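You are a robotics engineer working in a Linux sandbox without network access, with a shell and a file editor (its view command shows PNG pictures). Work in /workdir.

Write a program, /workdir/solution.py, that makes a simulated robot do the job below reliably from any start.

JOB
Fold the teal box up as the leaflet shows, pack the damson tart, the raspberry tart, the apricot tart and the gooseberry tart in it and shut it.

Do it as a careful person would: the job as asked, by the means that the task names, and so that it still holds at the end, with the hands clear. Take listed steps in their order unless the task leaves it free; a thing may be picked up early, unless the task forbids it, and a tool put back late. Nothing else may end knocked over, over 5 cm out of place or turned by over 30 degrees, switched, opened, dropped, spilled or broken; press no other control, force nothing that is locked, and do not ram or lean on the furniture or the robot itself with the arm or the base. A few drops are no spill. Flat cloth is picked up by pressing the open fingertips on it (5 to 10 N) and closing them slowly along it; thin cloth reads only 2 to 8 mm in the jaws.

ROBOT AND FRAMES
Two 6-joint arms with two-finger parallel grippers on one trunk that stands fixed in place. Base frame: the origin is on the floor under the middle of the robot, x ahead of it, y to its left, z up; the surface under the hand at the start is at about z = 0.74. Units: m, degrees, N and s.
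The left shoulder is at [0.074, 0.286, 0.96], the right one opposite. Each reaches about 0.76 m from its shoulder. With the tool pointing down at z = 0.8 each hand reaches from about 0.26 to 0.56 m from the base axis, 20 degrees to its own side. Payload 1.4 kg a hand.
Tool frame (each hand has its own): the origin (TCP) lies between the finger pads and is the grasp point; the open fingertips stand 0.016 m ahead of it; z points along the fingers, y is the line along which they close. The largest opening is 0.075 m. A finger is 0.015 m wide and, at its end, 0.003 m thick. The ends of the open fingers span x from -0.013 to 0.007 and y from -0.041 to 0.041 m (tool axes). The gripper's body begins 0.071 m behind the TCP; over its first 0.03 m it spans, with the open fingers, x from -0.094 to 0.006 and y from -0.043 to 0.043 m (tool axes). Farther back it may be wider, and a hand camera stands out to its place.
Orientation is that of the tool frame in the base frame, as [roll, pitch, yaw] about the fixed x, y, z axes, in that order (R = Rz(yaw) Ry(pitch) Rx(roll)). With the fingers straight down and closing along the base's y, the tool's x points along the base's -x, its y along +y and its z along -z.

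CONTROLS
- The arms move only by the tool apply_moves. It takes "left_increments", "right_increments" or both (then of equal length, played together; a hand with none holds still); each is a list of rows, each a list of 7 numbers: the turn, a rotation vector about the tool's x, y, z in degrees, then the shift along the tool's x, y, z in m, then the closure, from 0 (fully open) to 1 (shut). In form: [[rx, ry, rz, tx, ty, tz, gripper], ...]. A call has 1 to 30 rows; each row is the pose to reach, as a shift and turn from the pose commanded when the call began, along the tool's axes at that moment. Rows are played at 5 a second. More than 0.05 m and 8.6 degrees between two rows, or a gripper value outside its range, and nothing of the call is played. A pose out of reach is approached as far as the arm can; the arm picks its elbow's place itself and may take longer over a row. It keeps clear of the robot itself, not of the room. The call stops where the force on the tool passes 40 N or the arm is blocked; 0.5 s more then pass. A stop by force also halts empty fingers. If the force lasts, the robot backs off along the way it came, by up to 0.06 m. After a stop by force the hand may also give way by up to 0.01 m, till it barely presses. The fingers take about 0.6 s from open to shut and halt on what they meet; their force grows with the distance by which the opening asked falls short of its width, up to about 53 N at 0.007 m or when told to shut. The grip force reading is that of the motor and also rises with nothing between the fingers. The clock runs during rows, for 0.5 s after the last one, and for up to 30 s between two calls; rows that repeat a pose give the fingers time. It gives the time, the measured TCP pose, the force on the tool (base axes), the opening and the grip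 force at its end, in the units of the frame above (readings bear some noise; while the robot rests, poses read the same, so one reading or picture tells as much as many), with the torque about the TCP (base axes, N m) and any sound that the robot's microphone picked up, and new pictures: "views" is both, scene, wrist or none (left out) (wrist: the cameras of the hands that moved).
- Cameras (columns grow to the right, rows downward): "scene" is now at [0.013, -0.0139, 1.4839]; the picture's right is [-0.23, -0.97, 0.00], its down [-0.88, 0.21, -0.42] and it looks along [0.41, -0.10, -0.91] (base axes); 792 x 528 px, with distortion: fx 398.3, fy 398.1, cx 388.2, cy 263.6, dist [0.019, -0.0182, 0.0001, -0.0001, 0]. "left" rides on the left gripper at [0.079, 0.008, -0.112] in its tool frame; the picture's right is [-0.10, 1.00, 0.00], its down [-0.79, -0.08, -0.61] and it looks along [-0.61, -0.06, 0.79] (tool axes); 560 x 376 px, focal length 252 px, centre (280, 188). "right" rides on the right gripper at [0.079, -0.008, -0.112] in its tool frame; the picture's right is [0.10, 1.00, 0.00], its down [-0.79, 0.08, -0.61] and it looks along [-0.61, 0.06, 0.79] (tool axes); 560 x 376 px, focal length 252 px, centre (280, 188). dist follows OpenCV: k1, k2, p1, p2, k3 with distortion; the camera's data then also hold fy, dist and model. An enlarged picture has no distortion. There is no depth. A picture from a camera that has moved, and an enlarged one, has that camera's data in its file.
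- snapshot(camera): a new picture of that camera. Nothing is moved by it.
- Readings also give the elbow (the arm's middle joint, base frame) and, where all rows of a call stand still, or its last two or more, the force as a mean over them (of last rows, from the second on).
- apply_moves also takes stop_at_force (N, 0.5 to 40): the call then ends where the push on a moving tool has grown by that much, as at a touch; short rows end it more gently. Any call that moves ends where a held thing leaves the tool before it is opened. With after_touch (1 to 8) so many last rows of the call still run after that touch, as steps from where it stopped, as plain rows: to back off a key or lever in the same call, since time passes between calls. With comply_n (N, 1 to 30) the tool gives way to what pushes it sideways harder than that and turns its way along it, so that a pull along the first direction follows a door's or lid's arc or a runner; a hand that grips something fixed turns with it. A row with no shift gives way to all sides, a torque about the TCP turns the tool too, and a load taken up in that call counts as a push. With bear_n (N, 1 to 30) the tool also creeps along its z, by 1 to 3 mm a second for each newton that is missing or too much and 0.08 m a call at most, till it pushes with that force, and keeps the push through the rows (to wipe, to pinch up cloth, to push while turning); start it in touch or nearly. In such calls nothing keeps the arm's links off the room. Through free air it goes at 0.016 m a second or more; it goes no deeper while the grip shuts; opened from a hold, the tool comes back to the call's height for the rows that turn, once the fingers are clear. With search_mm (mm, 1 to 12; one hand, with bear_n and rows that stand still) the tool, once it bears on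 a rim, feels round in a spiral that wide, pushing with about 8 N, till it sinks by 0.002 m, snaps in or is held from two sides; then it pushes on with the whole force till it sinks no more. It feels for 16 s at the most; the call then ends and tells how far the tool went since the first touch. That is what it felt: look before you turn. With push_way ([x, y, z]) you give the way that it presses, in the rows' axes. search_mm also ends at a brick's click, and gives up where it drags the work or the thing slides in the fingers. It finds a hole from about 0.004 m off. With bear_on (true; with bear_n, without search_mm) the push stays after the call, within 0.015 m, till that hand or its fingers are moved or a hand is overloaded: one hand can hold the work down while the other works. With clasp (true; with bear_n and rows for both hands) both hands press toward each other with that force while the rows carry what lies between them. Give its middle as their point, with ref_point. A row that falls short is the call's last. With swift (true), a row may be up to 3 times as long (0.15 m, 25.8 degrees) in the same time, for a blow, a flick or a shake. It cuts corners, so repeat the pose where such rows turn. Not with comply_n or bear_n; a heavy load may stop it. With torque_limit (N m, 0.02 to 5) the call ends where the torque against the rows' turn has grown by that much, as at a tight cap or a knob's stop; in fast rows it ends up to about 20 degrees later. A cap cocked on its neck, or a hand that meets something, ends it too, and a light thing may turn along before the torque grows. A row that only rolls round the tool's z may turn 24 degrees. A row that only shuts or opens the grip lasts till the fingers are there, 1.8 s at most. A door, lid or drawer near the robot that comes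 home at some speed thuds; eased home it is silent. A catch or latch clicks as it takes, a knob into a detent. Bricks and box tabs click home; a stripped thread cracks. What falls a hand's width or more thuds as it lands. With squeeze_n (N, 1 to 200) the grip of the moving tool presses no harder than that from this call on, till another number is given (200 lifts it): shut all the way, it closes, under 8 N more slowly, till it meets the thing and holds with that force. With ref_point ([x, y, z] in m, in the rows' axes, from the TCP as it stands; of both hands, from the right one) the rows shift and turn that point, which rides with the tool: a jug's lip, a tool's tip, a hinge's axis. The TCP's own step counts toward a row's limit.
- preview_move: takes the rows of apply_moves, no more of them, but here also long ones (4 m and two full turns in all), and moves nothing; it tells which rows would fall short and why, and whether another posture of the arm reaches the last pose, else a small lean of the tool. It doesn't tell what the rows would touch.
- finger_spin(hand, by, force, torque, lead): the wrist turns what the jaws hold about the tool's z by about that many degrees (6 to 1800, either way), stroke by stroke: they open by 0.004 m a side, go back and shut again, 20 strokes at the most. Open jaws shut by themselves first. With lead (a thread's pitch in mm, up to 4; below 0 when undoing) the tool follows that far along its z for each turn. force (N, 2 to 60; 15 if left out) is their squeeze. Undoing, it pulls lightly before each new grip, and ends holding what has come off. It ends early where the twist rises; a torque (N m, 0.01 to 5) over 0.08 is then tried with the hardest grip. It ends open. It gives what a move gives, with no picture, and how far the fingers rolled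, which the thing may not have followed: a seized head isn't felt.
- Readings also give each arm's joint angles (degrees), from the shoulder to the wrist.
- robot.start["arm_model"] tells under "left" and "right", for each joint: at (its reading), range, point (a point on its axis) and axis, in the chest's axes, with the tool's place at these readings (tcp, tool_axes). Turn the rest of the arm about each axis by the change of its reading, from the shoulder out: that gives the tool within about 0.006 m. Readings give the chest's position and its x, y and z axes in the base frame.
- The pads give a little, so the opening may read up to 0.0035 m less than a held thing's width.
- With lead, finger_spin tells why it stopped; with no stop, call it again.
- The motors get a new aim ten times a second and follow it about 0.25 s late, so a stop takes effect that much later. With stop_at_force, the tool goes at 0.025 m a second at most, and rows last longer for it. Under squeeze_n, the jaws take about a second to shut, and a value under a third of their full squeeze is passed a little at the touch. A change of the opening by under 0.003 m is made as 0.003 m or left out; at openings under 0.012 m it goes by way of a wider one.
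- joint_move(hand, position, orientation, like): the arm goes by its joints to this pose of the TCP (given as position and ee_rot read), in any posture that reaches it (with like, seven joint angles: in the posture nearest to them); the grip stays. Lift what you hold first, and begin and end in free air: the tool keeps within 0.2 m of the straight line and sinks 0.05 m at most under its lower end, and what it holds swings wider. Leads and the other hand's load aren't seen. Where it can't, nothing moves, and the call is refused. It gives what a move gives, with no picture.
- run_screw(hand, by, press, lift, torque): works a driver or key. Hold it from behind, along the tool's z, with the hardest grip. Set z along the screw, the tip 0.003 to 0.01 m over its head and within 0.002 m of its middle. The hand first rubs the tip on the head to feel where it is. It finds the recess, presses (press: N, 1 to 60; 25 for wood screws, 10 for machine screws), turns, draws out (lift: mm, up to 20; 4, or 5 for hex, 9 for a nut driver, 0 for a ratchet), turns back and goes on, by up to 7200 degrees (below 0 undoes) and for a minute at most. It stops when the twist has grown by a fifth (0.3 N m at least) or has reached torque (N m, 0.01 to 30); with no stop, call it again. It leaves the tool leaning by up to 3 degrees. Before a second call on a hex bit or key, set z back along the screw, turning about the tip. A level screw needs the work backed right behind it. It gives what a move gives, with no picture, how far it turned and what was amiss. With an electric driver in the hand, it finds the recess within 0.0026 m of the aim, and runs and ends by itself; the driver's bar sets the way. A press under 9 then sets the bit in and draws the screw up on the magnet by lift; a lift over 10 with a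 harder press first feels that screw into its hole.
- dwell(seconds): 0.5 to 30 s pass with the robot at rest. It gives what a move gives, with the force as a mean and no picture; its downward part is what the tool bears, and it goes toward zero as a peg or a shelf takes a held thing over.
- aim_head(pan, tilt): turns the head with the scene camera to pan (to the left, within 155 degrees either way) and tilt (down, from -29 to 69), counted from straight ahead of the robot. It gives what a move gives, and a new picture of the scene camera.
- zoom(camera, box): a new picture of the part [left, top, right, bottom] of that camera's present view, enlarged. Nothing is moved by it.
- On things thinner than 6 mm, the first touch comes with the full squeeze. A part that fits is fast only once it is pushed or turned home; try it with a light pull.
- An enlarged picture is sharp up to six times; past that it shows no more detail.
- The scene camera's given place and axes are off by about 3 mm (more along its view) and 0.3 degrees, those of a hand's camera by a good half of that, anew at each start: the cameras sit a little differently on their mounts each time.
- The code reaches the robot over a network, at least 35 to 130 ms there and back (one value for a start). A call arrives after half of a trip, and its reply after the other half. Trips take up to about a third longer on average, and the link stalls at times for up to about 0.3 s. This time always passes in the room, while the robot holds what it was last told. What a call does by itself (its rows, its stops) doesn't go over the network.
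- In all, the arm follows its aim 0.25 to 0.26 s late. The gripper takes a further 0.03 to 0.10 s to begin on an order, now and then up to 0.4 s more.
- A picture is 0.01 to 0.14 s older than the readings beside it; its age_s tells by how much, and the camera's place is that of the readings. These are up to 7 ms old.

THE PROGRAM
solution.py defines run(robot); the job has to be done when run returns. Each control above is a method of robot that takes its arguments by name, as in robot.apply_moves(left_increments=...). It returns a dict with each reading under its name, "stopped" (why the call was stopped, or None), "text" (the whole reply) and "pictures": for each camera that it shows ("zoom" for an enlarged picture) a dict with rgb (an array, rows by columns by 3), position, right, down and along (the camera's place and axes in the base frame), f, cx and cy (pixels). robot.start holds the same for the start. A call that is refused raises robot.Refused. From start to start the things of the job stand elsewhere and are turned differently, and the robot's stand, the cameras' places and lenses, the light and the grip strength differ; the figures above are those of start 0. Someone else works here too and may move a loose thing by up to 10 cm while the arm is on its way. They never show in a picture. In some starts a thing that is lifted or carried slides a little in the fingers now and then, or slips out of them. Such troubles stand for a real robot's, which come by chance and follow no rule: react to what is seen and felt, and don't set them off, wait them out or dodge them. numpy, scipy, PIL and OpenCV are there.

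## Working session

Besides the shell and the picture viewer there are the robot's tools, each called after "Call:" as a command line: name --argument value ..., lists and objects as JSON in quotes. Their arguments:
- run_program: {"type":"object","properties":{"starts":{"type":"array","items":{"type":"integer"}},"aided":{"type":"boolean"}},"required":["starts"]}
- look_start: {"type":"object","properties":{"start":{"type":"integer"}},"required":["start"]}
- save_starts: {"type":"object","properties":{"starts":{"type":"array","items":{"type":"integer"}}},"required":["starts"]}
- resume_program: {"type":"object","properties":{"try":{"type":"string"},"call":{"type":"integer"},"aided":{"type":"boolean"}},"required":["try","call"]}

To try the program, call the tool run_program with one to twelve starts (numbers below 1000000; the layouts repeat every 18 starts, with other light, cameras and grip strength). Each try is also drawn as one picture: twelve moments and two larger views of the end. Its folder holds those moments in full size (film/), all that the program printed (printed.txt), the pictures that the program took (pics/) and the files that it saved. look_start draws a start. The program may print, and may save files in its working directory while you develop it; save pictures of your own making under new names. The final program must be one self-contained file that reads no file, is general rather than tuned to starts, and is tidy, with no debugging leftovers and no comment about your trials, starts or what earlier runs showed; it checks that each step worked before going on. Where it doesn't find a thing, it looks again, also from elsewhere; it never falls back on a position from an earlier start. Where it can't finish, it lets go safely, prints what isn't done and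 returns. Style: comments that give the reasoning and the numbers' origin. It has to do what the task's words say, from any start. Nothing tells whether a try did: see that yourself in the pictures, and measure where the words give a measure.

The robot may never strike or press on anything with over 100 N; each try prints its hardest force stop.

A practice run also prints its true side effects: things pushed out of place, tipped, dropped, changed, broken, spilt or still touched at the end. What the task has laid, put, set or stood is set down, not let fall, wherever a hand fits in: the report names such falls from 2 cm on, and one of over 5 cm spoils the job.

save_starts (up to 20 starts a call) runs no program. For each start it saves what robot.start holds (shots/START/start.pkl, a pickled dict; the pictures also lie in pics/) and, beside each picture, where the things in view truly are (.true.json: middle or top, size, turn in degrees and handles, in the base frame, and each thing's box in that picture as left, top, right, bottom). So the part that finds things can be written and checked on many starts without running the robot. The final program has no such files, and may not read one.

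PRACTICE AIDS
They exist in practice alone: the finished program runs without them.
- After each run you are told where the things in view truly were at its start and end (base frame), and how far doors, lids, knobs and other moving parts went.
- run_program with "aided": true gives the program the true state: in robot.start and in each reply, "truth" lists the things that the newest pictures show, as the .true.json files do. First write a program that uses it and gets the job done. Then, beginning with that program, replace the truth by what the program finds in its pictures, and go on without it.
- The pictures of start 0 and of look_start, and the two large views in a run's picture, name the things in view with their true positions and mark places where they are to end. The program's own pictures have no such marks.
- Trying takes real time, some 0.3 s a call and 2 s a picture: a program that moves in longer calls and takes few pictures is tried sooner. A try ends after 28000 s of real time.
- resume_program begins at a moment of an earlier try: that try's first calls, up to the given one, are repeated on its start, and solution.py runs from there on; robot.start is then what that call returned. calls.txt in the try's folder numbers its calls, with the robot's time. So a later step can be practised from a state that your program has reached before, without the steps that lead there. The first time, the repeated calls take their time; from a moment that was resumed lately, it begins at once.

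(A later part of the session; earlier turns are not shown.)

```bash
cd /workdir && cat paths.py
```

```text
# ---------------------------------------------------------------- paths of the hands, in the box's frame

FRONT_PANELS = ("front", "top", "inner", "fearL", "fearR")
AMPLE = 8.0  # so much room, in mm or in degrees of a joint, is as good as more


class Plan:
    """A path that an arm can follow, in legs of some ways each."""

    def __init__(self, merit, arm, legs):
        self.merit, self.arm, self.legs = merit, arm, legs


class Paths:
    """The paths by which a hand could do one thing, each as (cost, legs), and the panels that it has to touch."""

    def __init__(self, hands, paths, angles, touched):
        self.hands, self.card, self.paths, tools = hands, card_points(angles, touched), [], []
        for cost, legs in paths:
            ways = sum(legs, [])
            # The hand keeps the same room to the box wherever that lies.
            room = min(hand_gap(way.tool.local(way.box(self.card)), way.opening).min() for way in ways)
            if room > 0:
                self.paths.append((cost + max(5 - room, 0) / 2, len(tools), legs))
                tools += [way.tool for way in ways]
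        self.tools = Frame([tool.p for tool in tools], np.array([tool.R for tool in tools]))

    def plans(self, rig, box, things, least, other=None):
        """The plans that have the least room, first those that best keep off the joints' stops and all else."""
        def room_for(arm, ways, room):
            for way in ways:
                if room >= least:
                    room = min(room, arm.margin(way), rig.clearance(arm, way.tool, way.opening, things, other),
                               cdist(arm.bulk_at(way.tool)[1], way.box(self.card)).min() - FOREARM_RADIUS)
            return room

        if not self.paths:
            return
        costs, starts, paths = zip(*self.paths)
        found, hopes = [], []
        for arm in (getattr(rig, hand) for hand in self.hands):
            margins = np.minimum.reduceat(arm.margin(Way(box * self.tools)), starts)
            hopes += [(min(margin, AMPLE), cost - min(costs), arm, legs) for margin, cost, legs in zip(margins, costs, paths)]
        for room, cost, arm, legs in sorted((hope for hope in hopes if hope[0] >= least), key=lambda hope: hope[1] - hope[0]):
            while found and found[-1].merit >= room - cost:
                yield found.pop()
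            legs = [[way.on(box) for way in leg] for leg in legs]
            if (room := room_for(arm, sum(legs, []), room)) >= least:
                found = sorted([Plan(room - cost, arm, legs)] + found, key=lambda plan: plan.merit)
        yield from found[::-1]


def hold(point, heading, flip, pitch=0.0):
    """A grip on the faces of the card, in the flat blank's axes: where the fingers end and which way they point.

    With pitch the hand leans toward its camera's side, in the card's plane.
    """
    z = vec(cos(heading), sin(heading), 0)
    return placed((*point, 0), axes(z, flip * cross(EZ, z)) @ turn(-pitch * EY), TIP)


def leaning(lean, pitch, flip=1):
    """The fingers close along the box's y; the hand leans to the front by lean, and to its camera's side by pitch."""
    return turn(lean * EX) @ axes(-EZ, -flip * EX) @ turn(-pitch * EY)


def backed_off(way, distance):
    return Way(way.tool + -distance * way.tool.R[:, 2], way.opening, box=way.box)


def over_table(way):
    """Backed off until the fingers' corners are 2 mm over the table, on which a leaning finger would jam."""
    corners = way.tool([TIP + (x, side * (way.opening / 2 + 2.2), 0) for x in (-6, 6) for side in (1, -1)])
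    return backed_off(way, max(2 - corners[:, 2].min(), 0) / max(-way.tool.R[2, 2], 0.3))


def places_on(name):
    """Where along its crease a panel may be taken, each with its cost."""
    middle, span = {"side": (0, 60), "wing": (228, 30), "flap": (0, 40)}[name[:4]]
    return (0, middle), (1, middle - span), (1, middle + span)


def pinching(name, angles):
    """Raise a panel that lies on the table, far enough for a finger to get under it.

    One finger presses on the card inside the crease, the other squeezes the panel's edge, and the hand
    rolls about the first. The forces stay within the hand, so neither the light blank nor the soft arm
    has to take them. The edge creeps off the fingertip within seconds, so it is one quick stroke.
    """
    inset, end, length, parent = 13, 43, reach_of(name), PANELS[name][0]
    first = -atan2(CARD + 0.3, inset + length)  # rolled back at first, so that the outer finger reaches the table
    press, push = 29, 6  # at a friction of 0.6 the inner finger then bears a squeeze of 17 N

    def chord(angle):
        """From the inner fingertip to the lower corner of the edge: how far out and how far up."""
        return inset + length * cos(angle) + CARD / 2 * sin(angle), length * sin(angle) - CARD / 2 * (1 + cos(angle))

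    out, up = chord(max(angles[name], 0))
    on_pad = max(up * cos(first) - out * sin(first), 0)
    stroke = []
    for out, up in map(chord, np.linspace(max(angles[name], 0), end, 9)):
        width = np.sqrt(out ** 2 + up ** 2 - on_pad ** 2)
        stroke.append((atan2(up, out) - atan2(on_pad, width), width))
    (_, width), (last, narrow) = stroke[0], stroke[-1]
    wide = min(width + 12, FULL_OPENING)

    def path(along, finger):
        crease = panel_frame(parent, angles) * crease_frame(name, along)

        def way(roll, width, opening, press=0.0, push=0.0, lift=0.0):
            at = fingertip(finger, width)
            R = turn(roll * EY) @ axes(-EZ, finger * EY)
            return Way(crease * placed((inset, 0, CARD / 2 + lift), R, at), opening, crease.R @ vec(push, 0, -press), at)

        spread = first * width / wide, wide, wide
        return ([way(*spread, lift=12)], [way(*spread, lift=-1), way(*spread, press)],
                [way(first, width, width - 2, press, push)], [way(roll, w, w, press, push) for roll, w in stroke[1:]],
                [way(last, narrow + 14, narrow + 14, 8)],
                [way(last, narrow + 14, narrow + 14, lift=-1), way(last / 2, narrow + 14, narrow + 14, lift=45)])

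    return Paths(("left",), [(cost, path(along, finger)) for cost, along in places_on(name) for finger in (1, -1)],
                 angles, family(name) + [parent])


def edge_grips(name, angles):
    """Grips (cost, hold, angle) over a panel's outer edge. The panel comes to that angle as the fingers close."""
    start, length, grips = angles[name], reach_of(name), []
    aloft = PANELS[name][0] == "lid"
    choice = (0, 10, 20) if name == "flap" else (25, 40, 55, 62, 70, 80) if aloft else (55, 62, 70, 80)
    for angle in sorted({max(start, angle) for angle in choice}):
        if angle - start > 56:  # with a friction of 0.6 the fingers would squeeze the panel out
            continue
        depth = 20 if aloft else min(25, (length * sin(start) - 3) / sin(angle))
        for cost, along in places_on(name):
            crease = crease_frame(name, along)
            grips += [(cost + (angle - start) / 12 + abs(pitch) / 12,
                       hold(crease((depth - length, 0, 0))[:2], crease.yaw, flip, pitch), angle)
                      for flip in (1, -1) for pitch in ((-35, -20, 0, 20, 35) if aloft else (0, 25))]
    return grips


def ear_grips(name, angles):
    """Grips on an ear from above. The fingers widen to one side, and have to stay clear of the side wall."""
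    across, along, grips = (1 if name[-1] == "R" else -1), (1 if name[0] == "b" else -1), []
    for flip in (1, -1):
        outward = hold((0, 0), 90 + 90 * across, flip).R[1, 0] * along < 0
        point = (across * (SIDE_EDGE - 24), along * (EAR_CREASE + (28 if outward else 42)))
        grips += [((not outward) + pitch / 8, hold(point, 90 + 90 * across, flip, pitch), angles[name])
                  for pitch in ((0, 15) if outward else (0,))]
    return grips


def handling(name, angles, grip, angle, out, back):
    """Take a panel by its faces, bring it through two legs of (its angle, the box's pose, press) and let it go."""
    def panel(angle):
        return panel_frame(name, {**angles, name: angle})

    def way(angle, box=Frame(), press=0.0):
        return Way(box * panel(angle) * grip, 0, -press * EZ, box=box)

    # The panel lies aslant between the open fingers, its edge on the outer pad.
    crease = crease_frame(name)
    edge = crease((-reach_of(name), crease.local(grip(TIP))[1], 0))
    depth = min(np.linalg.norm(edge - grip(TIP)), 30)
    opening = depth * abs(np.tan(np.radians(angle - angles[name]))) + 24
    shift = panel(angles[name])(edge) - panel(angle)(edge) + panel(angle).R[:, 2] * (opening / 2 - 12)
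    around, last = Way(way(angle).tool + shift, opening), way(*back[-1])
    return ([backed_off(around, depth + 15)], [over_table(Way(around.tool, opening - less)) for less in (0, 18)],
            [way(*point) for point in out], [way(*point) for point in back],
            [backed_off(Way(last.tool, 42, box=last.box), depth + 15)])


def bending(name, angles, press=5.0):
    """Turn a panel about its crease, while the table keeps the rest from turning.

    It springs back by four tenths, so it goes as far as its neighbours allow. A lid that stands up is laid on
    the table meanwhile, by rocking the box.
    """
    # A side that lies low gives too short a grip for the whole way, so it is first brought half up.
    # The flap is left at 70 degrees: its spring against the front wall is what holds the lid shut.
    end = {"side": 134 if angles[name] > 28 else 90, "fear": 150, "bear": 150, "wing": 148, "flap": 122}[name[:4]]
    rest = max(angles[name], KEPT * end)
    rock = angles["back"] + angles["lid"] if PANELS[name][0] == "lid" else 0

    def path(grip, angle):
        upright, first = max(angle, 80), 0 if rock else press / 2
        out = [(angle, Frame(), first), (upright, Frame(), first)]
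        out += [(upright, rocked(t * rock), t * press / 3) for t in (0.25, 0.5, 0.75, 1) if rock]
        out += [(a, rocked(rock), press) for a in np.linspace(upright, end, 7)[1:]]
        back = [(a, rocked(rock)) for a in np.linspace(end, rest, 5)[1:]] + [(rest, rocked(t * rock)) for t in (0.67, 0.33, 0) if rock]
        return handling(name, angles, grip, angle, out, back)

    grips = ear_grips(name, angles) if "ear" in name else edge_grips(name, angles)
    return Paths(("left",), [(cost, path(grip, angle)) for cost, grip, angle in grips], angles, family(name))


def by_the_front(angles, hands, height, out, back):
    """Grip the double wall from above, down to a height, and bring the box through two legs of (pose, press)."""
    def path(grip):
        def leg(points):
            return [Way(box * grip, 0, -press * EZ, box=box) for box, press in points]

        last = back[-1][0]
        return [Way(grip + 45 * EZ, 36)], [Way(grip, 36)], leg(out), leg(back), [Way(last * grip + 45 * EZ, 36, box=last)]

    return Paths(hands, [(abs(along) / 20 + abs(pitch) / 12, path(placed((along, 3.3 - END_CREASE, height), leaning(0, pitch, flip), TIP)))
                         for along in (-30, 0, 30) for flip in (1, -1) for pitch in (-30, -15, 0, 15, 30, 45)], angles, FRONT_PANELS)


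def carrying(angles, poses):
    """Slide the box through some poses: by its double wall, or else by the side that stands higher."""
    if angles["front"] > 80:
        return by_the_front(angles, ("left", "right"), TART_HEIGHT + 11, [(box, 0) for box in poses], [(poses[-1], 0)])
    name = "sideR" if angles["sideR"] > angles["sideL"] + 20 else "sideL"

    def path(grip, angle):
        press = (angle - angles[name]) / 20  # against the crease's spring
        return handling(name, angles, grip, angle, [(angle, box, press) for box in poses], [(angle, poses[-1], press)])

    return Paths(("left",), [(cost, path(grip, angle)) for cost, grip, angle in edge_grips(name, angles)], angles, family(name))


def dragging(angles, poses):
    """Slide the blank under the shut fingertips, which hold on it better than it does on the table."""
    def path(x, heading, pitch):
        corner = lowest_corner(pitch)

        def way(box, lift, press=0.0, push=0.0):
            force = push * unit(poses[-1].p + 1e-6) - press * EZ
            return Way(box * placed((x, 30, CARD + lift), turn(heading * EZ) @ leaning(0, pitch), corner), 0, force, corner, box)

        return [way(poses[0], 25)], [way(box, 0, 8, min(i, 3)) for i, box in enumerate(poses)], [way(poses[-1], 25)]

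    return Paths(("left", "right"), [(pitch / 12 - x / 40, path(x, heading, pitch)) for x in (0, -55)
                                     for heading in (-45, 0, 45) for pitch in (0, 15, 30)], angles, ["base", "back"])


def tipping(angles):
    """Stand the tray on the back wall and set it down again: the table does the bending, and the lid comes up."""
    rocks = np.linspace(0, 82, 13)
    return by_the_front(angles, ("left",), 17, [(rocked(a), 1 + a / 12) for a in rocks],
                        [(rocked(a), max(a - 35, 0) / 6) for a in rocks[-2::-1]])


def holding(angles):
    """Grip a side near its back end, and tip the blank about its far end if a finger doesn't fit under the near one."""
    tipped = rocked(6.5 if angles["front"] + angles["top"] + angles["inner"] < 35 else 0, FLAP_EDGE)

    def path(name, flip, pitch):
        crease = crease_frame(name, 60)
        grip = hold(crease((25 - WALL, 0, 0))[:2], crease.yaw, flip * crease.R[0, 0], flip * pitch)
        at, upright = panel_frame(name, angles) * grip, panel_frame(name, {name: 90}) * grip
        return [Way(at + 45 * EZ, 30)], [Way(at, 30)], [Way(tipped * upright, 0, box=tipped)], [Way(upright, 0, -5 * EZ)]

    # The hand leans to the back, out of the other one's way.
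    return Paths(("left",), [(cost + (name == "sideR"), path(name, flip, pitch)) for name in ("sideL", "sideR")
                             for cost, flip, pitch in ((0, 1, 35), (0, -1, 20), (1, 1, 20), (1, -1, 5))], angles, ["sideL", "sideR"])


def rolling(angles):
    """Lift the front wall against the ears, wipe the inner wall over them, squeeze it to the front wall and draw it down.

    The front wall has to stand upright before the inner wall meets the ears, or it drags them along.
    The points are the inner fingertip's y and z, the lean, the opening, the push and the press.
    """
    wipe = [(-55, 69, 35, 45, 4, 4), (-46, 50, 17, 45, 3, 5), (-44, 33, 0, 45, 2, 5), (-50, 17, 0, 38, 1, 3), (-60, 5, 0, 28, 0, 1)]
    if angles["front"] > 80:
        hover, down, roll = (-63, 80, 0, 40), [(-63, 12, 0, 40)], [(-63, 6, 0, 40)]
    elif angles["top"] + angles["inner"] > 45:  # a wall that has sprung back is stood up by the outer finger
        hover, down = (-155, 100, 40, 75), [(-155, 60, 40, 75)]
        roll = [(-93, 63, 40, 75), (-68, 70, 40, 75, 1), (-35, 81, 40, 75, 3)] + wipe
    else:
        hover, down = (-205, 48, 40, 0), [(-200, 18, 40, 0), (-164, 16, 40, 0)]
        roll = [(-164, 50, 40, 0, 0, -1), (-148, 70, 40, 0, 1, -1), (-120, 76, 40, 0, 2), (-90, 80, 35, 45, 3), (-70, 79, 35, 45, 4, 2)] + wipe

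    def path(x, pitch):
        def way(y, z, lean, opening, push=0.0, press=0.0):
            at = fingertip(1, opening)
            return Way(placed((x, y, z), leaning(lean, pitch), at), opening, (0, push, -press), at)

        # The tabs would jam on the base short of their slots. The hand leans out, so that its pad lifts the inner wall.
        low = 6 + 6 * sin(pitch)
        rock = [way(-82, low - 2 + lean / 4, lean, 0) for lean in (0, 0, 7, 7, 7, 0)]
        seat = [way(-83, low, 0, 0, 0, press) for press in (24, 24, 0)]
        # The jaws leave wide open and go high, so that they miss a wall that springs up again.
        away = [way(-46, z, 0, FULL_OPENING) for z in (low + 3, low + 3, 100)]
        return ([way(*hover)], [way(*point) for point in down], [way(*point) for point in roll + [(-74, 5, 0, 14)]],
                rock, [way(-76, low + 7, 0, 15)], seat, away)

    return Paths(("right",), [(pitch / 10 - x / 15, path(x, pitch)) for x in (0, -20) for pitch in (0, 15, 25, 35, 42)],
                 angles, FRONT_PANELS + ("base",))


def pressing(angles, force, hand, y=3.5 - END_CREASE):
    """The shut fingertips bear on the top of the double wall, lying across it so as not to miss it, or on the lid.

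    They touch before they press: the aim for a force lies to the side, too, where the hand leans.
    """
    def path(x, lean, pitch, quarter):
        corner = lowest_corner(-lean * quarter)

        def way(z, press=0.0):
            return Way(placed((x, y - lean / 35, z), leaning(lean, pitch) @ turn(quarter * EZ), corner), 0, -press * EZ, corner)

        return [way(80)], [way(56), way(49), way(49), way(51, force)]

    # The right hand leans to the front, out of the left one's way.
    places = itertools.product((0, -45, 45), (25, 35, 43)) if hand == "right" else [(0, 0)]
    return Paths((hand,), [(lean / 8 + abs(x) / 90 + pitch / 15, path(x, lean, pitch, quarter)) for x, lean in places
                           for pitch in (0, 15, 30) for quarter in (-90, 90)], angles, (*FRONT_PANELS, *family("lid")))


TUCK = range(68, 84)  # the lid's angles while the flap's edge goes from 20 mm over the front wall to 20 mm down in the box


def tucking(angles):
    """The fingers straddle the double wall, so that the box stays while the lid comes over. Then they push the flap in.

    The flap would else land on the wall. They hold it just past the upright, and go down with it.
    """
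    def path(lean, pitch):
        R = leaning(lean, pitch)

        def astride(z, opening):
            return Way(placed((0, 5.5 - END_CREASE, z), R, TIP), opening)

        def on_flap(lid):
            flap = panel_frame("flap", {"back": 87, "lid": lid, "flap": 186 - lid})  # the back wall gives way a little
            return Way(placed(flap((0, FLAP_CREASE + min(24, 186 - 2 * lid), -CARD / 2)), R, TIP + 2.2 * EY), 0, 2.3 * EY)

        return ([astride(80, 42)], [astride(38, 42), astride(38, 42), astride(38, 21)],
                [backed_off(astride(38, 24), 45), Way(on_flap(TUCK[0]).tool + (0, -45, 12), 0)],
                [on_flap(lid) for lid in TUCK], [backed_off(on_flap(TUCK[-1]), 40)])

    return Paths(("right",), [(abs(lean - 38) / 5 + pitch / 12, path(lean, pitch)) for lean in (33, 38, 45) for pitch in (0, 15, 30)],
                 angles, FRONT_PANELS)


def closing(angles):
    """A finger pushes the lid over from behind. The back wall's crease is the softer, so that wall comes up first."""
    first = angles["back"], angles["lid"]

    def path(flip, pitch):
        def way(back, lid, along, lean, up=0.0, off=0.0, press=0.0, push=0.0):
            at = lowest_corner(pitch * (not up)) + (0, -flip * (2.2 + up / 6), -up)
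            lid = panel_frame("lid", {"back": max(back, first[0]), "lid": max(lid, first[1])})
            return Way(placed(lid((0, LID_CREASE + along, -CARD / 2 - off)), leaning(-lean, pitch, flip), at), 0, (0, -push, -press), at)

        if sum(first) < 60:  # a low lid is lifted on the finger's back
            up = [way(*first, 195, 50, 20, 10), way(*first, 166, 50, 20), way(55, 3, 164, 50, 20), way(75, 6, 164, 45, 20),
                  way(88, 8, 140, 38), way(90, 18, 130, 25), way(90, 32, 115, 12), way(90, 45, 98, 5), way(90, 54, 85, 3)]
        else:  # one that has been bent before is pushed near its crease, or the wings would come down on the ears
            up = [way(*first, 42, 42, off=20), way(*first, 42, 42), way(70, 45, 42, 30, push=1), way(90, 54, 45, 3, push=2),
                  way(90, 60, 70, 0, push=2), way(90, 60, 85, 0, push=1)]
        return (up[:1], up[1:], [way(90, lid, 85, 0, press=2) for lid in TUCK], [way(90, 90, 85, 0, press=7.5)],
                [way(90, 90, 85, 0, off=off) for off in (8, 50)])

    return Paths(("left",), [(abs(pitch) / 12, path(flip, pitch)) for flip in (1, -1) for pitch in (0, 15, 30, -15)],
                 angles, family("back"))


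def tart_grip(place, heading, pitch):
    """The pads are on the tart's middle, and the fingers' lowest corner is 4 mm over its underside."""
    return placed(place + (4 + 7 * cos(pitch) + 6 * sin(pitch)) * EZ, turn(heading * EZ) @ leaning(0, pitch), (0, 0, 9))


class Packing:
    """The paths by which some tarts, given by their places, could be carried into the box one after the other."""

    NARROW = TART_WIDTH + 10  # the opening between the walls and the other tarts

    def __init__(self, tarts, packed, angles):
        self.tarts, self.card = tarts, np.vstack([card_points(angles)] + [TART_SKIN + place for place in packed])
        self.spots = [spot for spot in SPOTS if all(np.linalg.norm(spot - place) > TART_WIDTH + 2 for place in packed)]

    def plans(self, rig, box, things, least):
        """The plan for the first tart, if all have one. The spots that are hardest to reach are filled first."""
        card, spots, plans = box(self.card), [tuple(box(spot)) for spot in self.spots], []

        def around(place):
            return np.vstack([card, things[(things[:, 2] > place[2] + 2) & (np.hypot(*(things - place)[:, :2].T) > 30)]])

        @functools.cache
        def grip(arm, pitch, place):
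            """The best (room, heading, opening) at a place."""
            points, found = around(place), []
            opening = self.NARROW if np.abs(box.local(place)).max() < END_CREASE else FULL_OPENING
            for heading in sorted(range(-120, 121, 15), key=abs):
                tools, room = [tart_grip(place + rise * EZ, heading - 15 * arm.side, pitch) for rise in (0, 20, 45, 65)], AMPLE
                for tool in tools[::-1]:
                    if room >= least:
                        room = min(room, arm.margin(Way(tool)))
                        room = min(room, rig.clearance(arm, tool, opening, points) + 2) if room >= least else room
                if room >= least:
                    found.append((room - abs(heading) / 60, heading - 15 * arm.side, opening))
                if found and max(found)[0] > AMPLE - abs(heading) / 60 - 1:
                    break
            return max(found, default=None)

        def carry(arm, pitch, start, spot):
            (_, first, opening), (_, last, _) = grip(arm, pitch, tuple(start)), grip(arm, pitch, spot)

            def way(place, t, opening=0.0):
                return Way(tart_grip(place, first + t * (last - first), pitch), opening)

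            # No higher than the other tarts and the walls ask for, so that a slip would be a short fall.
            ways = []
            for t in np.linspace(0, 1, int(np.linalg.norm(spot - start) / 24) + 2):
                place = start + t * (spot - start)
                near = np.abs(box.local(place)[:2]).max() < END_CREASE + TART_WIDTH / 2 + 34
                ways.append(way(vec(*place[:2], TABLE + (WALL + 13 if near else BOARD + TART_HEIGHT + 10)), t))
            points = around(start)
            if all(arm.margin(way) > least / 2 and rig.clearance(arm, way.tool, TART_WIDTH, points) > least for way in ways):
                return ([way(start + 45 * EZ, 0, opening)], [way(start, 0, opening)], ways, [way(spot - EZ / 2, 1)],
                        [way(spot + 65 * EZ, 1, self.NARROW)])

        for start in self.tarts:
            options = []
            for arm, pitch in itertools.product((rig.right, rig.left), (0, 12, 24, 36, 44)):
                pick = grip(arm, pitch, tuple(start))
                for spot in spots if pick else ():
                    if put := grip(arm, pitch, spot):
                        merit = min(pick[0], put[0]) - pitch / 8
                        options.append((merit + np.linalg.norm(spot - arm.foot((60, 300 * arm.side, TABLE))) / 8, merit, arm, pitch, spot))
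            for _, merit, arm, pitch, spot in sorted(options, key=lambda option: -option[0]):
                if legs := carry(arm, pitch, start, spot):
                    plans.append(Plan(merit, arm, legs))
                    spots.remove(spot)
                    break
            else:
                return
        yield Plan(min(plan.merit for plan in plans), plans[0].arm, plans[0].legs)
```

```bash
cd /workdir && cat core.py model.py
```

```text
import contextlib
import functools
import itertools
import re

import cv2
import numpy as np
from scipy.optimize import least_squares
from scipy.spatial import cKDTree
from scipy.spatial.distance import cdist
from scipy.spatial.transform import Rotation

# Lengths are in mm, angles in degrees and forces in N, except at the robot's interface.
EX, EY, EZ = np.eye(3)
TABLE = 740.0


class Failed(Exception):
    """A step that could not be brought off."""


def vec(*v):
    return np.array(v, float)


def unit(v):
    return np.asarray(v, float) / np.linalg.norm(v)


def cross(a, b):
    return vec(a[1] * b[2] - a[2] * b[1], a[2] * b[0] - a[0] * b[2], a[0] * b[1] - a[1] * b[0])


def sin(a):
    return np.sin(a * (np.pi / 180))


def cos(a):
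    return np.cos(a * (np.pi / 180))


def atan2(y, x):
    return np.degrees(np.arctan2(y, x))


def wrap(a):
    return (a + 180) % 360 - 180


def turn(rotvec):
    return cv2.Rodrigues(np.radians(np.asarray(rotvec, float)))[0]


def rotvec(R):
    return np.degrees(Rotation.from_matrix(R).as_rotvec())


def axes(z, x):
    """The orientation whose z is as given and whose x is as near to the given one as can be."""
    z = unit(z)
    x = unit(np.asarray(x, float) - z * np.dot(x, z))
    return np.stack([x, cross(z, x), z], 1)


class Frame:
    """A place and an orientation."""

    def __init__(self, p=(0, 0, 0), R=np.eye(3)):
        self.p, self.R = np.array(p, float), R

    def __call__(self, points):
        return np.asarray(points, float) @ self.R.T + self.p

    def __mul__(self, other):
        return Frame(self(other.p), self.R @ other.R)

    def __add__(self, shift):
        return Frame(self.p + shift, self.R)

    def local(self, points):
        return (np.asarray(points, float) - self.p) @ self.R

    def inverse(self):
        return Frame(-self.p @ self.R, self.R.T)

    def toward(self, other, t):
        return Frame(self.p + t * (other.p - self.p), self.R @ turn(t * rotvec(self.R.T @ other.R)))

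    @property
    def yaw(self):
        return atan2(self.R[1, 0], self.R[0, 0])


def level(x, y, z, yaw):
    return Frame((x, y, z), turn(yaw * EZ))


def placed(point, R, tool_point):
    """The tool's pose that has orientation R and one of its points at a given place."""
    return Frame(np.asarray(point, float) - R @ np.asarray(tool_point, float), R)


# ---------------------------------------------------------------- arms

# Link lengths and joint ranges follow from robot.start["arm_model"]. The joints are base yaw,
# shoulder, elbow, wrist pitch, wrist yaw and roll.
UPPER_ARM, FOREARM, ELBOW_BEND, WRIST_LINK = 264.0, 252.3, 13.76, 74.0
WRIST_TO_TCP = vec(44.0, 0, 166.3)
JOINT_LOW, JOINT_HIGH = vec(-148, -88, 2, -88, 2, -118), vec(173, 118, 175, 88, 178, 118)
# N mm a radian, from how far each joint gives under a known push, the links' own flex included.
JOINT_STIFFNESS = vec(160, 250, 250, 21.5, 11.7, 10.8) * 1000
FULL_OPENING = 75.0
TIP = vec(0, 0, 17.5)  # the fingers touch 1.5 mm ahead of where they are seen to end


def fingertip(side, opening):
    """The middle of one finger's end, on the pad's side, in tool axes."""
    return TIP + EY * side * opening / 2


def lowest_corner(pitch):
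    """Where the shut fingers touch a level face, with the hand leaning to its camera's side by pitch."""
    return TIP + 5 * np.sign(pitch) * EX


def forward(side, q):
    """The tool's pose at joint angles q, with a point on each joint's axis and that axis."""
    out = vec(cos(-side * q[0]), sin(-side * q[0]), 0)
    across = cross(EZ, out)

    def rising(angle):
        return cos(angle) * out + sin(angle) * EZ

    foot = vec(60, 300 * side, 960)
    shoulder = foot + 20 * out
    elbow = shoulder + UPPER_ARM * rising(90 - q[1])
    pitch = elbow + FOREARM * rising(90 - q[1] - q[2] + ELBOW_BEND)
    link = rising(90 - q[1] - q[2] - q[3])
    wrist = pitch + WRIST_LINK * link
    z = link * cos(q[4] - 90) + across * side * sin(q[4] - 90)
    x = rising(-q[1] - q[2] - q[3])
    x = x * cos(q[5]) - side * cross(z, x) * sin(q[5])
    R = np.stack([x, cross(z, x), z], 1)
    return (Frame(wrist + R @ WRIST_TO_TCP, R), np.array([foot, shoulder, elbow, pitch, wrist, wrist]),
            np.array([-side * EZ, across, across, across, side * cross(link, across), -side * z]))


def inverse(side, tool):
    """The joint angles (elbow up) for a pose or a stack of poses; nan where the arm is too short or too long."""
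    wrist = tool.p - tool.R @ WRIST_TO_TCP - vec(60, 300 * side, 960)
    yaw = atan2(wrist[..., 1], wrist[..., 0])

    def out(v):
        return cos(yaw) * v[..., 0] + sin(yaw) * v[..., 1]

    x, y, z = (tool.R[..., i] for i in range(3))
    dip = atan2(-z[..., 2], out(z))
    r, h = out(wrist) - WRIST_LINK * cos(dip) - 20, wrist[..., 2] + WRIST_LINK * sin(dip)
    span = np.hypot(r, h)
    span = np.where((span > 50) & (span < UPPER_ARM + FOREARM - 2), span, np.nan)
    upper = atan2(h, r) + np.degrees(np.arccos((UPPER_ARM ** 2 + span ** 2 - FOREARM ** 2) / (2 * UPPER_ARM * span)))
    fore = atan2(h - UPPER_ARM * sin(upper), r - UPPER_ARM * cos(upper))
    aside = np.degrees(np.arcsin(np.clip(cos(yaw) * z[..., 1] - sin(yaw) * z[..., 0], -1, 1)))
    roll = atan2(sin(dip) * out(y) + cos(dip) * y[..., 2], -sin(dip) * out(x) - cos(dip) * x[..., 2])
    return np.stack([-side * yaw, 90 - upper, upper - fore + ELBOW_BEND, dip + fore - ELBOW_BEND,
                     90 + side * aside, -side * roll], -1)


def hand_gap(points, opening):
    """How far points, in tool axes, are from the hand; below zero within it."""
    x, y, z = points[:, 0], np.abs(points[:, 1]), points[:, 2]
    thick = np.interp(z, (-50, -12, 16), (23, 6.8, 2.2))
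    flare = np.interp(z, (-54, -42, -26, 16), (-97, -60, -42, -5.5))
    finger = np.max([z - 16, -58 - z, x - 6, 0.73 * (flare - x), opening / 2 - y, y - opening / 2 - thick], 0)
    body = np.max([z + 56, -210 - z, x - 8, -97 - x, y - 45], 0)
    camera = np.max([z + 103, -140 - z, x - 104, -x, y - 22], 0)
    return np.minimum(np.minimum(finger, body), camera)


def hand_outline(opening):
    """The hand's corners in tool axes, apart from the fingers' ends."""
    fingers = [(x, s * (opening / 2 + thick), z) for s in (1, -1)
               for x, z, thick in ((6, -12, 7), (-30, -12, 7), (6, -50, 23), (-60, -42, 20))]
    body = [(x, s * 45, z) for s in (1, -1) for x, z in ((8, -58), (-97, -54), (8, -200), (-97, -200))]
    camera = [(104, s * 22, z) for s in (1, -1) for z in (-103, -137)]
    return np.array(fingers + body + camera, float)


def hand_skin():
    grid = np.mgrid[-95:104:16.5, -42:43:14, -205:17:17].reshape(3, -1).T
    gap = hand_gap(grid, 0)
    return grid[(gap < 2) & (gap > -14)]


HAND_SKIN, FOREARM_RADIUS = hand_skin(), 40.0


def forearm(side, q):
    """Points along the middle of the forearm and the wrist."""
    joints = forward(side, q)[1]
    return np.vstack([np.linspace(joints[2], joints[3], 7), joints[4]])


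def body_gap(points):
    """How far points are from the room that the robot keeps free round its stand and its shoulders."""
    x, y, z = points[:, 0], np.abs(points[:, 1]), points[:, 2]
    return min(np.max([x - 172, y - 440, z - 878], 0).min(), np.max([x - 128, y - 345, z - 985], 0).min())


class Way:
    """A point of a path: the tool's true pose, the opening, the force that a point of the tool exerts, and
    where the box has been taken by then."""

    def __init__(self, tool, opening=None, force=(0, 0, 0), at=TIP, box=Frame()):
        self.tool, self.opening, self.box = tool, opening, box
        self.force, self.at = np.array(force, float), np.array(at, float)

    def on(self, box):
        """From the box's frame to the robot's."""
        return Way(box * self.tool, self.opening, box.R @ self.force, self.at, box * self.box)

    def toward(self, other, t):
        return Way(self.tool.toward(other.tool, t), self.opening + t * (other.opening - self.opening),
                   self.force + t * (other.force - self.force), self.at + t * (other.at - self.at))


def thinned(ways):
    """A path without the points that all but repeat the one before."""
    kept = ways[-1:]
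    for way in ways[-2::-1]:
        change = way.tool.inverse() * kept[0].tool
        if np.linalg.norm(change.p) > 8 or np.linalg.norm(rotvec(change.R)) > 2:
            kept.insert(0, way)
    return kept


# What the readings don't show. The links bend by so many degrees for each metre of the hand's lever about
# a joint. The rest differs from start to start: the offsets of the six joints, the shift and the lean of the
# arm's foot, and the shift of the tool. All are from the hands' cameras' places over the blank.
SAG = vec(0, 1.5, 0, 7.3, 8.2, 4)
USUAL_ERROR = vec(0, 0, 0, 0, 0, 0, 0, 0, 0, 0, -0.9, 1.3, 0, 0.4)
ERROR_SPREAD = vec(1, 1, 1, 3, 3, 3, 10, 5, 4, 0.3, 0.3, 0.8, 0.8, 0.8)


def torques(side, q, point, force):
    """What a force at a point of the tool takes from each joint."""
    tool, points, directions = forward(side, q)
    return (directions * np.cross(tool(point) - points, force)).sum(1)


def sag(side, q):
    return SAG * torques(side, q, (-30, 0, -110), -EZ) / 1000


class Arm:
    """One arm: what its readings truly mean, and what it has been told last."""

    def __init__(self, name, reply):
        self.name, self.side = name, 1 if name == "left" else -1
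        self.mount, self.calibrated, self.parked = None, False, False
        self.correct(USUAL_ERROR)
        self.take(reply)
        self.way = Way(self.tool, self.opening)
        self.settle()

    def correct(self, error):
        foot, lean = vec(60, 300 * self.side, 960), turn((*error[9:11], 0))
        self.error, self.foot = error, Frame(foot + error[6:9] - lean @ foot, lean)

    def take(self, reply):
        turned = Rotation.from_euler("xyz", reply[self.name + "_ee_rot"], degrees=True).as_matrix()
        self.read = Frame(vec(*reply[self.name + "_position"]) * 1000, turned)
        self.q = np.delete(vec(*reply[self.name + "_joint angles"]), 2)
        fine = inverse(self.side, self.read)  # the pose is given more finely than the angles
        if np.abs(fine - self.q).max() < 3:
            self.q = fine
        self.tool = self.true(self.q)
        self.bulk = self.tool(HAND_SKIN), forearm(self.side, self.q + self.error[:6])
        self.opening = reply[self.name + "_opening"] * 1000
        self.grip = reply[self.name + "_gripper_force"]
        self.force = vec(*reply[self.name + "_force"])

    def settle(self):
        """Go on from where the arm stands, as the robot does after a stop."""
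        self.told, self.way = self.read, Way(self.tool, self.way.opening)

    def pose(self, angles):
        """The tool's pose at the true angles of the joints."""
        return self.foot * forward(self.side, angles)[0] * Frame(self.error[11:])

    def true(self, q):
        """The tool's pose at the angles that are read."""
        return self.pose(q + self.error[:6] + sag(self.side, q + self.error[:6]))

    def joints(self, way):
        """The true angles to aim at. The joints are springs, so a force is got by aiming beyond the pose."""
        angles = inverse(self.side, self.foot.inverse() * (way.tool + way.tool.R @ -self.error[11:]))
        if way.force.any():
            angles = angles + np.degrees(torques(self.side, angles, way.at, way.force) / JOINT_STIFFNESS)
        return angles

    def bulk_at(self, tool):
        """Points on the hand, and along the middle of the forearm."""
        return tool(HAND_SKIN), forearm(self.side, self.joints(Way(tool)))

    def order(self, way):
        """The pose to tell the robot."""
        angles = self.joints(way)
        if np.isnan(angles).any():
            raise Failed("a pose is out of the %s arm's reach" % self.name)
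        return forward(self.side, angles - sag(self.side, angles) - self.error[:6])[0]

    def margin(self, way):
        """The room, in degrees, to a joint's stop or to the straight elbow."""
        q = self.joints(way) - self.error[:6]
        room = np.minimum(np.minimum(q - JOINT_LOW, JOINT_HIGH - q).min(-1), (q[..., 2] - ELBOW_BEND - 12) / 2)
        return np.where(np.isnan(room), -90.0, room)

    def rows(self, ways, step):
        """The path cut into rows of at most step mm; a repeated way is a row that stands still."""
        rows, last = [], self.way
        for way in ways:
            way = Way(way.tool, last.opening if way.opening is None else way.opening, way.force, way.at)
            a, b = self.order(last), self.order(way)
            # Three mm count as a degree; the robot takes 8.6 degrees a row at the most.
            count = max(np.linalg.norm(b.p - a.p) / step, np.linalg.norm(rotvec(a.R.T @ b.R)) / min(7, step / 3), 1)
            count = int(np.ceil(count - 1e-6))
            rows += [last.toward(way, (i + 1) / count) for i in range(count)]
            last = way
        return rows

    def tell(self, ways):
        """One row for each way, as the robot takes them."""
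        start, rows = self.told.inverse(), []
        for self.way, self.told in [(way, self.order(way)) for way in ways]:
            change, closure = start * self.told, np.clip(1 - self.way.opening / FULL_OPENING, 0, 1)
            rows.append([float(v) for v in (*rotvec(change.R), *change.p / 1000, closure)])
        return {self.name + "_increments": rows}


class Rig:
    """The robot, moved along paths of true poses."""

    def __init__(self, robot):
        self.robot, self.reply = robot, robot.start
        self.left, self.right = Arm("left", robot.start), Arm("right", robot.start)
        self.clicks = 0

    def take(self, reply):
        self.reply = reply
        self.left.take(reply)
        self.right.take(reply)
        self.clicks += reply["text"].lower().count("click")

    def move(self, arm, ways, step=25, holding=False, **options):
        """Play a path at step mm a row (a fifth of a second). Tells why it stopped, if it met something."""
        rows = arm.rows(ways, step)
        while rows:
            self.take(self.robot.apply_moves(**arm.tell(rows[:30]), views="none", **options))
            stop, played = self.reply["stopped"], 30
            if stop:
                played = int(row[1]) if (row := re.search(r"row (\d+)", stop)) else 1
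                arm.way = rows[:played][-1]
                arm.settle()
                if "left the tool" not in stop:
                    return stop
                if holding:  # else it was only card that sprang off the fingers, and the path goes on
                    raise Failed("the %s hand lost its hold" % arm.name)
            rows = rows[played:]
        return None

    def together(self, left, right):
        """Play two paths at once, a way of each to a row."""
        self.take(self.robot.apply_moves(**self.left.tell(left), **self.right.tell(right), views="none"))
        if self.reply["stopped"]:
            self.left.settle()
            self.right.settle()
            raise Failed("the hands met something")

    def sync(self, arm):
        """Rows count from the pose that the robot was told last; only a move by the joints names it outright."""
        told = arm.order(arm.way)
        angles = Rotation.from_matrix(told.R).as_euler("xyz", degrees=True)
        self.take(self.robot.joint_move(hand=arm.name, position=(told.p / 1000).tolist(), orientation=angles.tolist(),
                                        like=np.insert(arm.q, 2, 0).tolist()))
        arm.told = told

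    def zoom(self, camera, low, high):
        return self.robot.zoom(camera=camera, box=[int(round(v)) for v in (*low, *high)])["pictures"]["zoom"]

    def wait(self, seconds):
        self.take(self.robot.dwell(seconds=seconds))

    def jaws(self, arm, opening, rows=3, **options):
        way = Way(arm.way.tool, opening, arm.way.force, arm.way.at)
        return self.move(arm, [way] * rows, **options)

    def clearance(self, arm, tool, opening, points, other=None):
        """The room between an arm at a pose and the table, the robot itself, some points and the other arm's bulk."""
        skin, limb = other or (self.right if arm is self.left else self.left).bulk
        mine = forearm(arm.side, arm.joints(Way(tool)))
        corners = tool(hand_outline(opening))
        room = min(corners[:, 2].min() - TABLE, body_gap(corners), body_gap(mine) - FOREARM_RADIUS + 10)
        for things, radius in ((points, 0), (skin, 12), (limb, FOREARM_RADIUS)):
            if len(things):
                room = min(room, hand_gap(tool.local(things), opening).min() - radius,
                           cdist(mine, things).min() - radius - FOREARM_RADIUS)
        return room

    def travel(self, arm, tool, opening, points):
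        """Up, across by the joints and down to a pose, just so high that the table and the points are missed."""
        def raised(pose, height):
            """Straight up as far as the wrist allows, and the rest with the shoulder."""
            for rise in np.arange(height, -1, -10):
                if rise < 10 or arm.margin(Way(pose + rise * EZ)) > 2:
                    q = arm.joints(Way(pose + rise * EZ))
                    return [arm.joints(Way(pose)), q, q - vec(0, (height - rise) / 5, 0, 0, 0, 0)]

        def line(a, b):
            count = int(np.abs((b - a) * vec(1.5, 1.5, 1.5, 1, 1, 1)).max() / 4) + 1
            return [arm.pose(a + t * (b - a)) for t in np.arange(1, count + 1) / count]

        def room(poses, openings):
            return min(self.clearance(arm, pose, wide, points) for pose in poses for wide in openings)

        start, before = arm.way.tool, arm.way.opening
        if np.isnan(arm.joints(Way(start)) + arm.joints(Way(tool))).any():
            raise Failed("a pose is out of the %s arm's reach" % arm.name)
        paths = []
        for height in (40, 70, 100, 140, 180, 230, 280, 340):
            up, down = (raised(pose, max(TABLE + height - pose(TIP)[2], 0)) for pose in (start, tool))
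            rising, across = line(*up[:2]) + line(*up[1:]), line(up[2], down[2])
            sinking = line(down[2], down[1]) + line(down[1], down[0])
            # The ends may be as close to things as they have to be; between them the hand keeps 20 mm off.
            spare = min(room(rising, [before]) - min(room([start], [before]) - 2, 8),
                        room(sinking, [opening]) - min(room([tool], [opening]) - 2, 8),
                        room(across, [FULL_OPENING]) - 20, min(pose(TIP)[2] for pose in across) - TABLE - 35)
            paths.append((spare, [Way(pose, before) for pose in rising] + [Way(pose, opening) for pose in across + sinking]))
            if spare >= 0:
                break
        spare, ways = max(paths, key=lambda path: path[0])
        if spare < -12:
            raise Failed("the %s arm finds no free way" % arm.name)
        if self.move(arm, thinned(ways), step=40):
            raise Failed("the %s arm met something on its way" % arm.name)
        astray = arm.told.inverse() * arm.read
        if np.linalg.norm(astray.p) > 8 or np.linalg.norm(rotvec(astray.R)) > 3:
            self.sync(arm)


# ---------------------------------------------------------------- the box

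# The blank's outline, measured in enlarged pictures. Its frame lies on the table under the middle of
# the base: x to the right side, y to the lid. The card is 3 mm thick and folds about its middle.
CARD = 3.0
SIDE_CREASE, SIDE_EDGE = 81.5, 129.4
EAR_CREASE, END_CREASE = 83.2, 86.6
TOP_CREASE, INNER_CREASE, INNER_EDGE = 134.8, 141.4, 186.8
LID_CREASE, FLAP_CREASE, FLAP_EDGE = 135.0, 298.0, 337.0
WING_CREASE, WING_EDGE = 76.8, 117.0
WALL = SIDE_EDGE - SIDE_CREASE
KEPT = 0.58  # a crease that is held for some seconds keeps this share of the farthest that it was bent


def both_halves(half):
    return half + [(-x, y) for x, y in half[::-1]]


def make_panels():
    """name: (the panel that it hangs on, a point of the crease, its axis, the outline anticlockwise)"""
    panels = {"base": (None, None, None, both_halves([(SIDE_CREASE, -END_CREASE), (SIDE_CREASE, END_CREASE)]))}
    panels["front"] = ("base", (0, -END_CREASE), (-1, 0),
                       both_halves([(83, -TOP_CREASE), (83, -92), (SIDE_CREASE, -END_CREASE)]))
    panels["top"] = ("front", (0, -TOP_CREASE), (-1, 0), both_halves([(79, -INNER_CREASE), (79, -TOP_CREASE)]))
    panels["inner"] = ("top", (0, -INNER_CREASE), (-1, 0), both_halves(
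        [(26.5, -INNER_EDGE), (28.5, -189.8), (61, -189.8), (63, -INNER_EDGE), (76, -INNER_EDGE), (79, -INNER_CREASE)]))
    panels["back"] = ("base", (0, END_CREASE), (1, 0), both_halves([(SIDE_CREASE, END_CREASE), (SIDE_CREASE, LID_CREASE)]))
    panels["lid"] = ("back", (0, LID_CREASE), (1, 0), both_halves([(77.7, LID_CREASE), (77.7, FLAP_CREASE)]))
    panels["flap"] = ("lid", (0, FLAP_CREASE), (1, 0), both_halves([(72.1, FLAP_CREASE), (60.6, FLAP_EDGE)]))
    for tag, s in (("R", 1), ("L", -1)):
        def sided(outline):
            return [(s * x, y) for x, y in outline[::s]]

        panels["side" + tag] = ("base", (s * SIDE_CREASE, 0), (0, -s), sided(
            [(SIDE_CREASE, -EAR_CREASE), (SIDE_EDGE, -EAR_CREASE), (SIDE_EDGE, EAR_CREASE), (SIDE_CREASE, EAR_CREASE)]))
        panels["fear" + tag] = ("side" + tag, (0, -EAR_CREASE), (-1, 0), sided(
            [(84.1, -142.7), (117.5, -142.7), (127.5, -122.7), (127.5, -EAR_CREASE), (84.1, -EAR_CREASE)]))
        panels["bear" + tag] = ("side" + tag, (0, EAR_CREASE), (1, 0), sided(
            [(84.1, EAR_CREASE), (127.5, EAR_CREASE), (127.5, 118.7), (117.5, 138.7), (84.1, 138.7)]))
        panels["wing" + tag] = ("lid", (s * WING_CREASE, 0), (0, -s), sided(
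            [(WING_CREASE, 140.4), (85, 142.1), (92.8, 146.8), (101.2, 156.1), (109.5, 168.8), (WING_EDGE, 185),
             (WING_EDGE, 275.4), (WING_CREASE, 290.4)]))
    return panels


PANELS = make_panels()


def panel_frame(name, angles):
    """The way from the flat blank (z = 0 in the card's middle) to the box's frame, for one panel."""
    parent, point, axis, _ = PANELS[name]
    if parent is None:
        return Frame((0, 0, CARD / 2))
    R, crease = turn(vec(*axis, 0) * angles.get(name, 0.0)), vec(*point, 0)
    return panel_frame(parent, angles) * Frame(crease - R @ crease, R)


def panel_frames(angles):
    return {name: panel_frame(name, angles) for name in PANELS}


def crease_frame(name, along=0.0):
    """A frame on a panel's crease, in the flat blank's axes: x away from the panel, y the crease's axis."""
    _, point, axis, _ = PANELS[name]
    y = vec(*axis, 0)
    return Frame(vec(*point, 0) + along * np.abs(y), np.stack([np.cross(y, EZ), y, EZ], 1))


def reach_of(name):
    """How far a panel's outer edge is from its crease."""
    return -crease_frame(name).local([(x, y, 0) for x, y in PANELS[name][3]])[:, 0].min()


def spread(outline, spacing=7.0):
    """Points along a panel's outline and all over it."""
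    corners = np.array(outline, float)
    edges = [a + t * (b - a) for a, b in zip(corners, np.roll(corners, -1, 0))
             for t in np.arange(0, 1, spacing / 1.5 / np.linalg.norm(b - a))]
    low, high = corners.min(0), corners.max(0)
    inside = [(x, y) for x in np.arange(low[0] + 5, high[0], 2 * spacing) for y in np.arange(low[1] + 5, high[1], 2 * spacing)
              if cv2.pointPolygonTest(corners.astype(np.float32), (x, y), False) > 0]
    return np.array([(x, y, 0) for x, y in edges + inside])


SPREAD = {name: spread(panel[3]) for name, panel in PANELS.items()}


def hangs_on(name, other):
    return name is not None and (name == other or hangs_on(PANELS[name][0], other))


def family(name):
    """A panel and all that hangs on it."""
    return [other for other in PANELS if hangs_on(other, name)]


def card_points(angles, without=()):
    """Points all over the box in its own frame, without some panels."""
    return np.vstack([frame(SPREAD[name]) for name, frame in panel_frames(angles).items() if name not in without])


def rocked(angle, about=END_CREASE):
    """The box's pose, in its own frame, with the front tipped up: about the back wall's crease, or a line beyond."""
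    pivot = Frame((0, about, CARD / 2))
    return pivot * Frame(R=turn(-angle * EX)) * pivot.inverse()


TART_WIDTH, TART_HEIGHT, BOARD = 52.0, 18.0, 12.0
TART_SKIN = np.array([(r * cos(a), r * sin(a), z) for r, z in ((26, 18), (26, 8), (13, 18)) for a in range(0, 360, 20)])
# These leave 18 mm between the tarts, and 12 mm to the lid's wings and flap.
SPOTS = [vec(x, y, CARD) for x in (-35, 35) for y in (-35, 35)]
```

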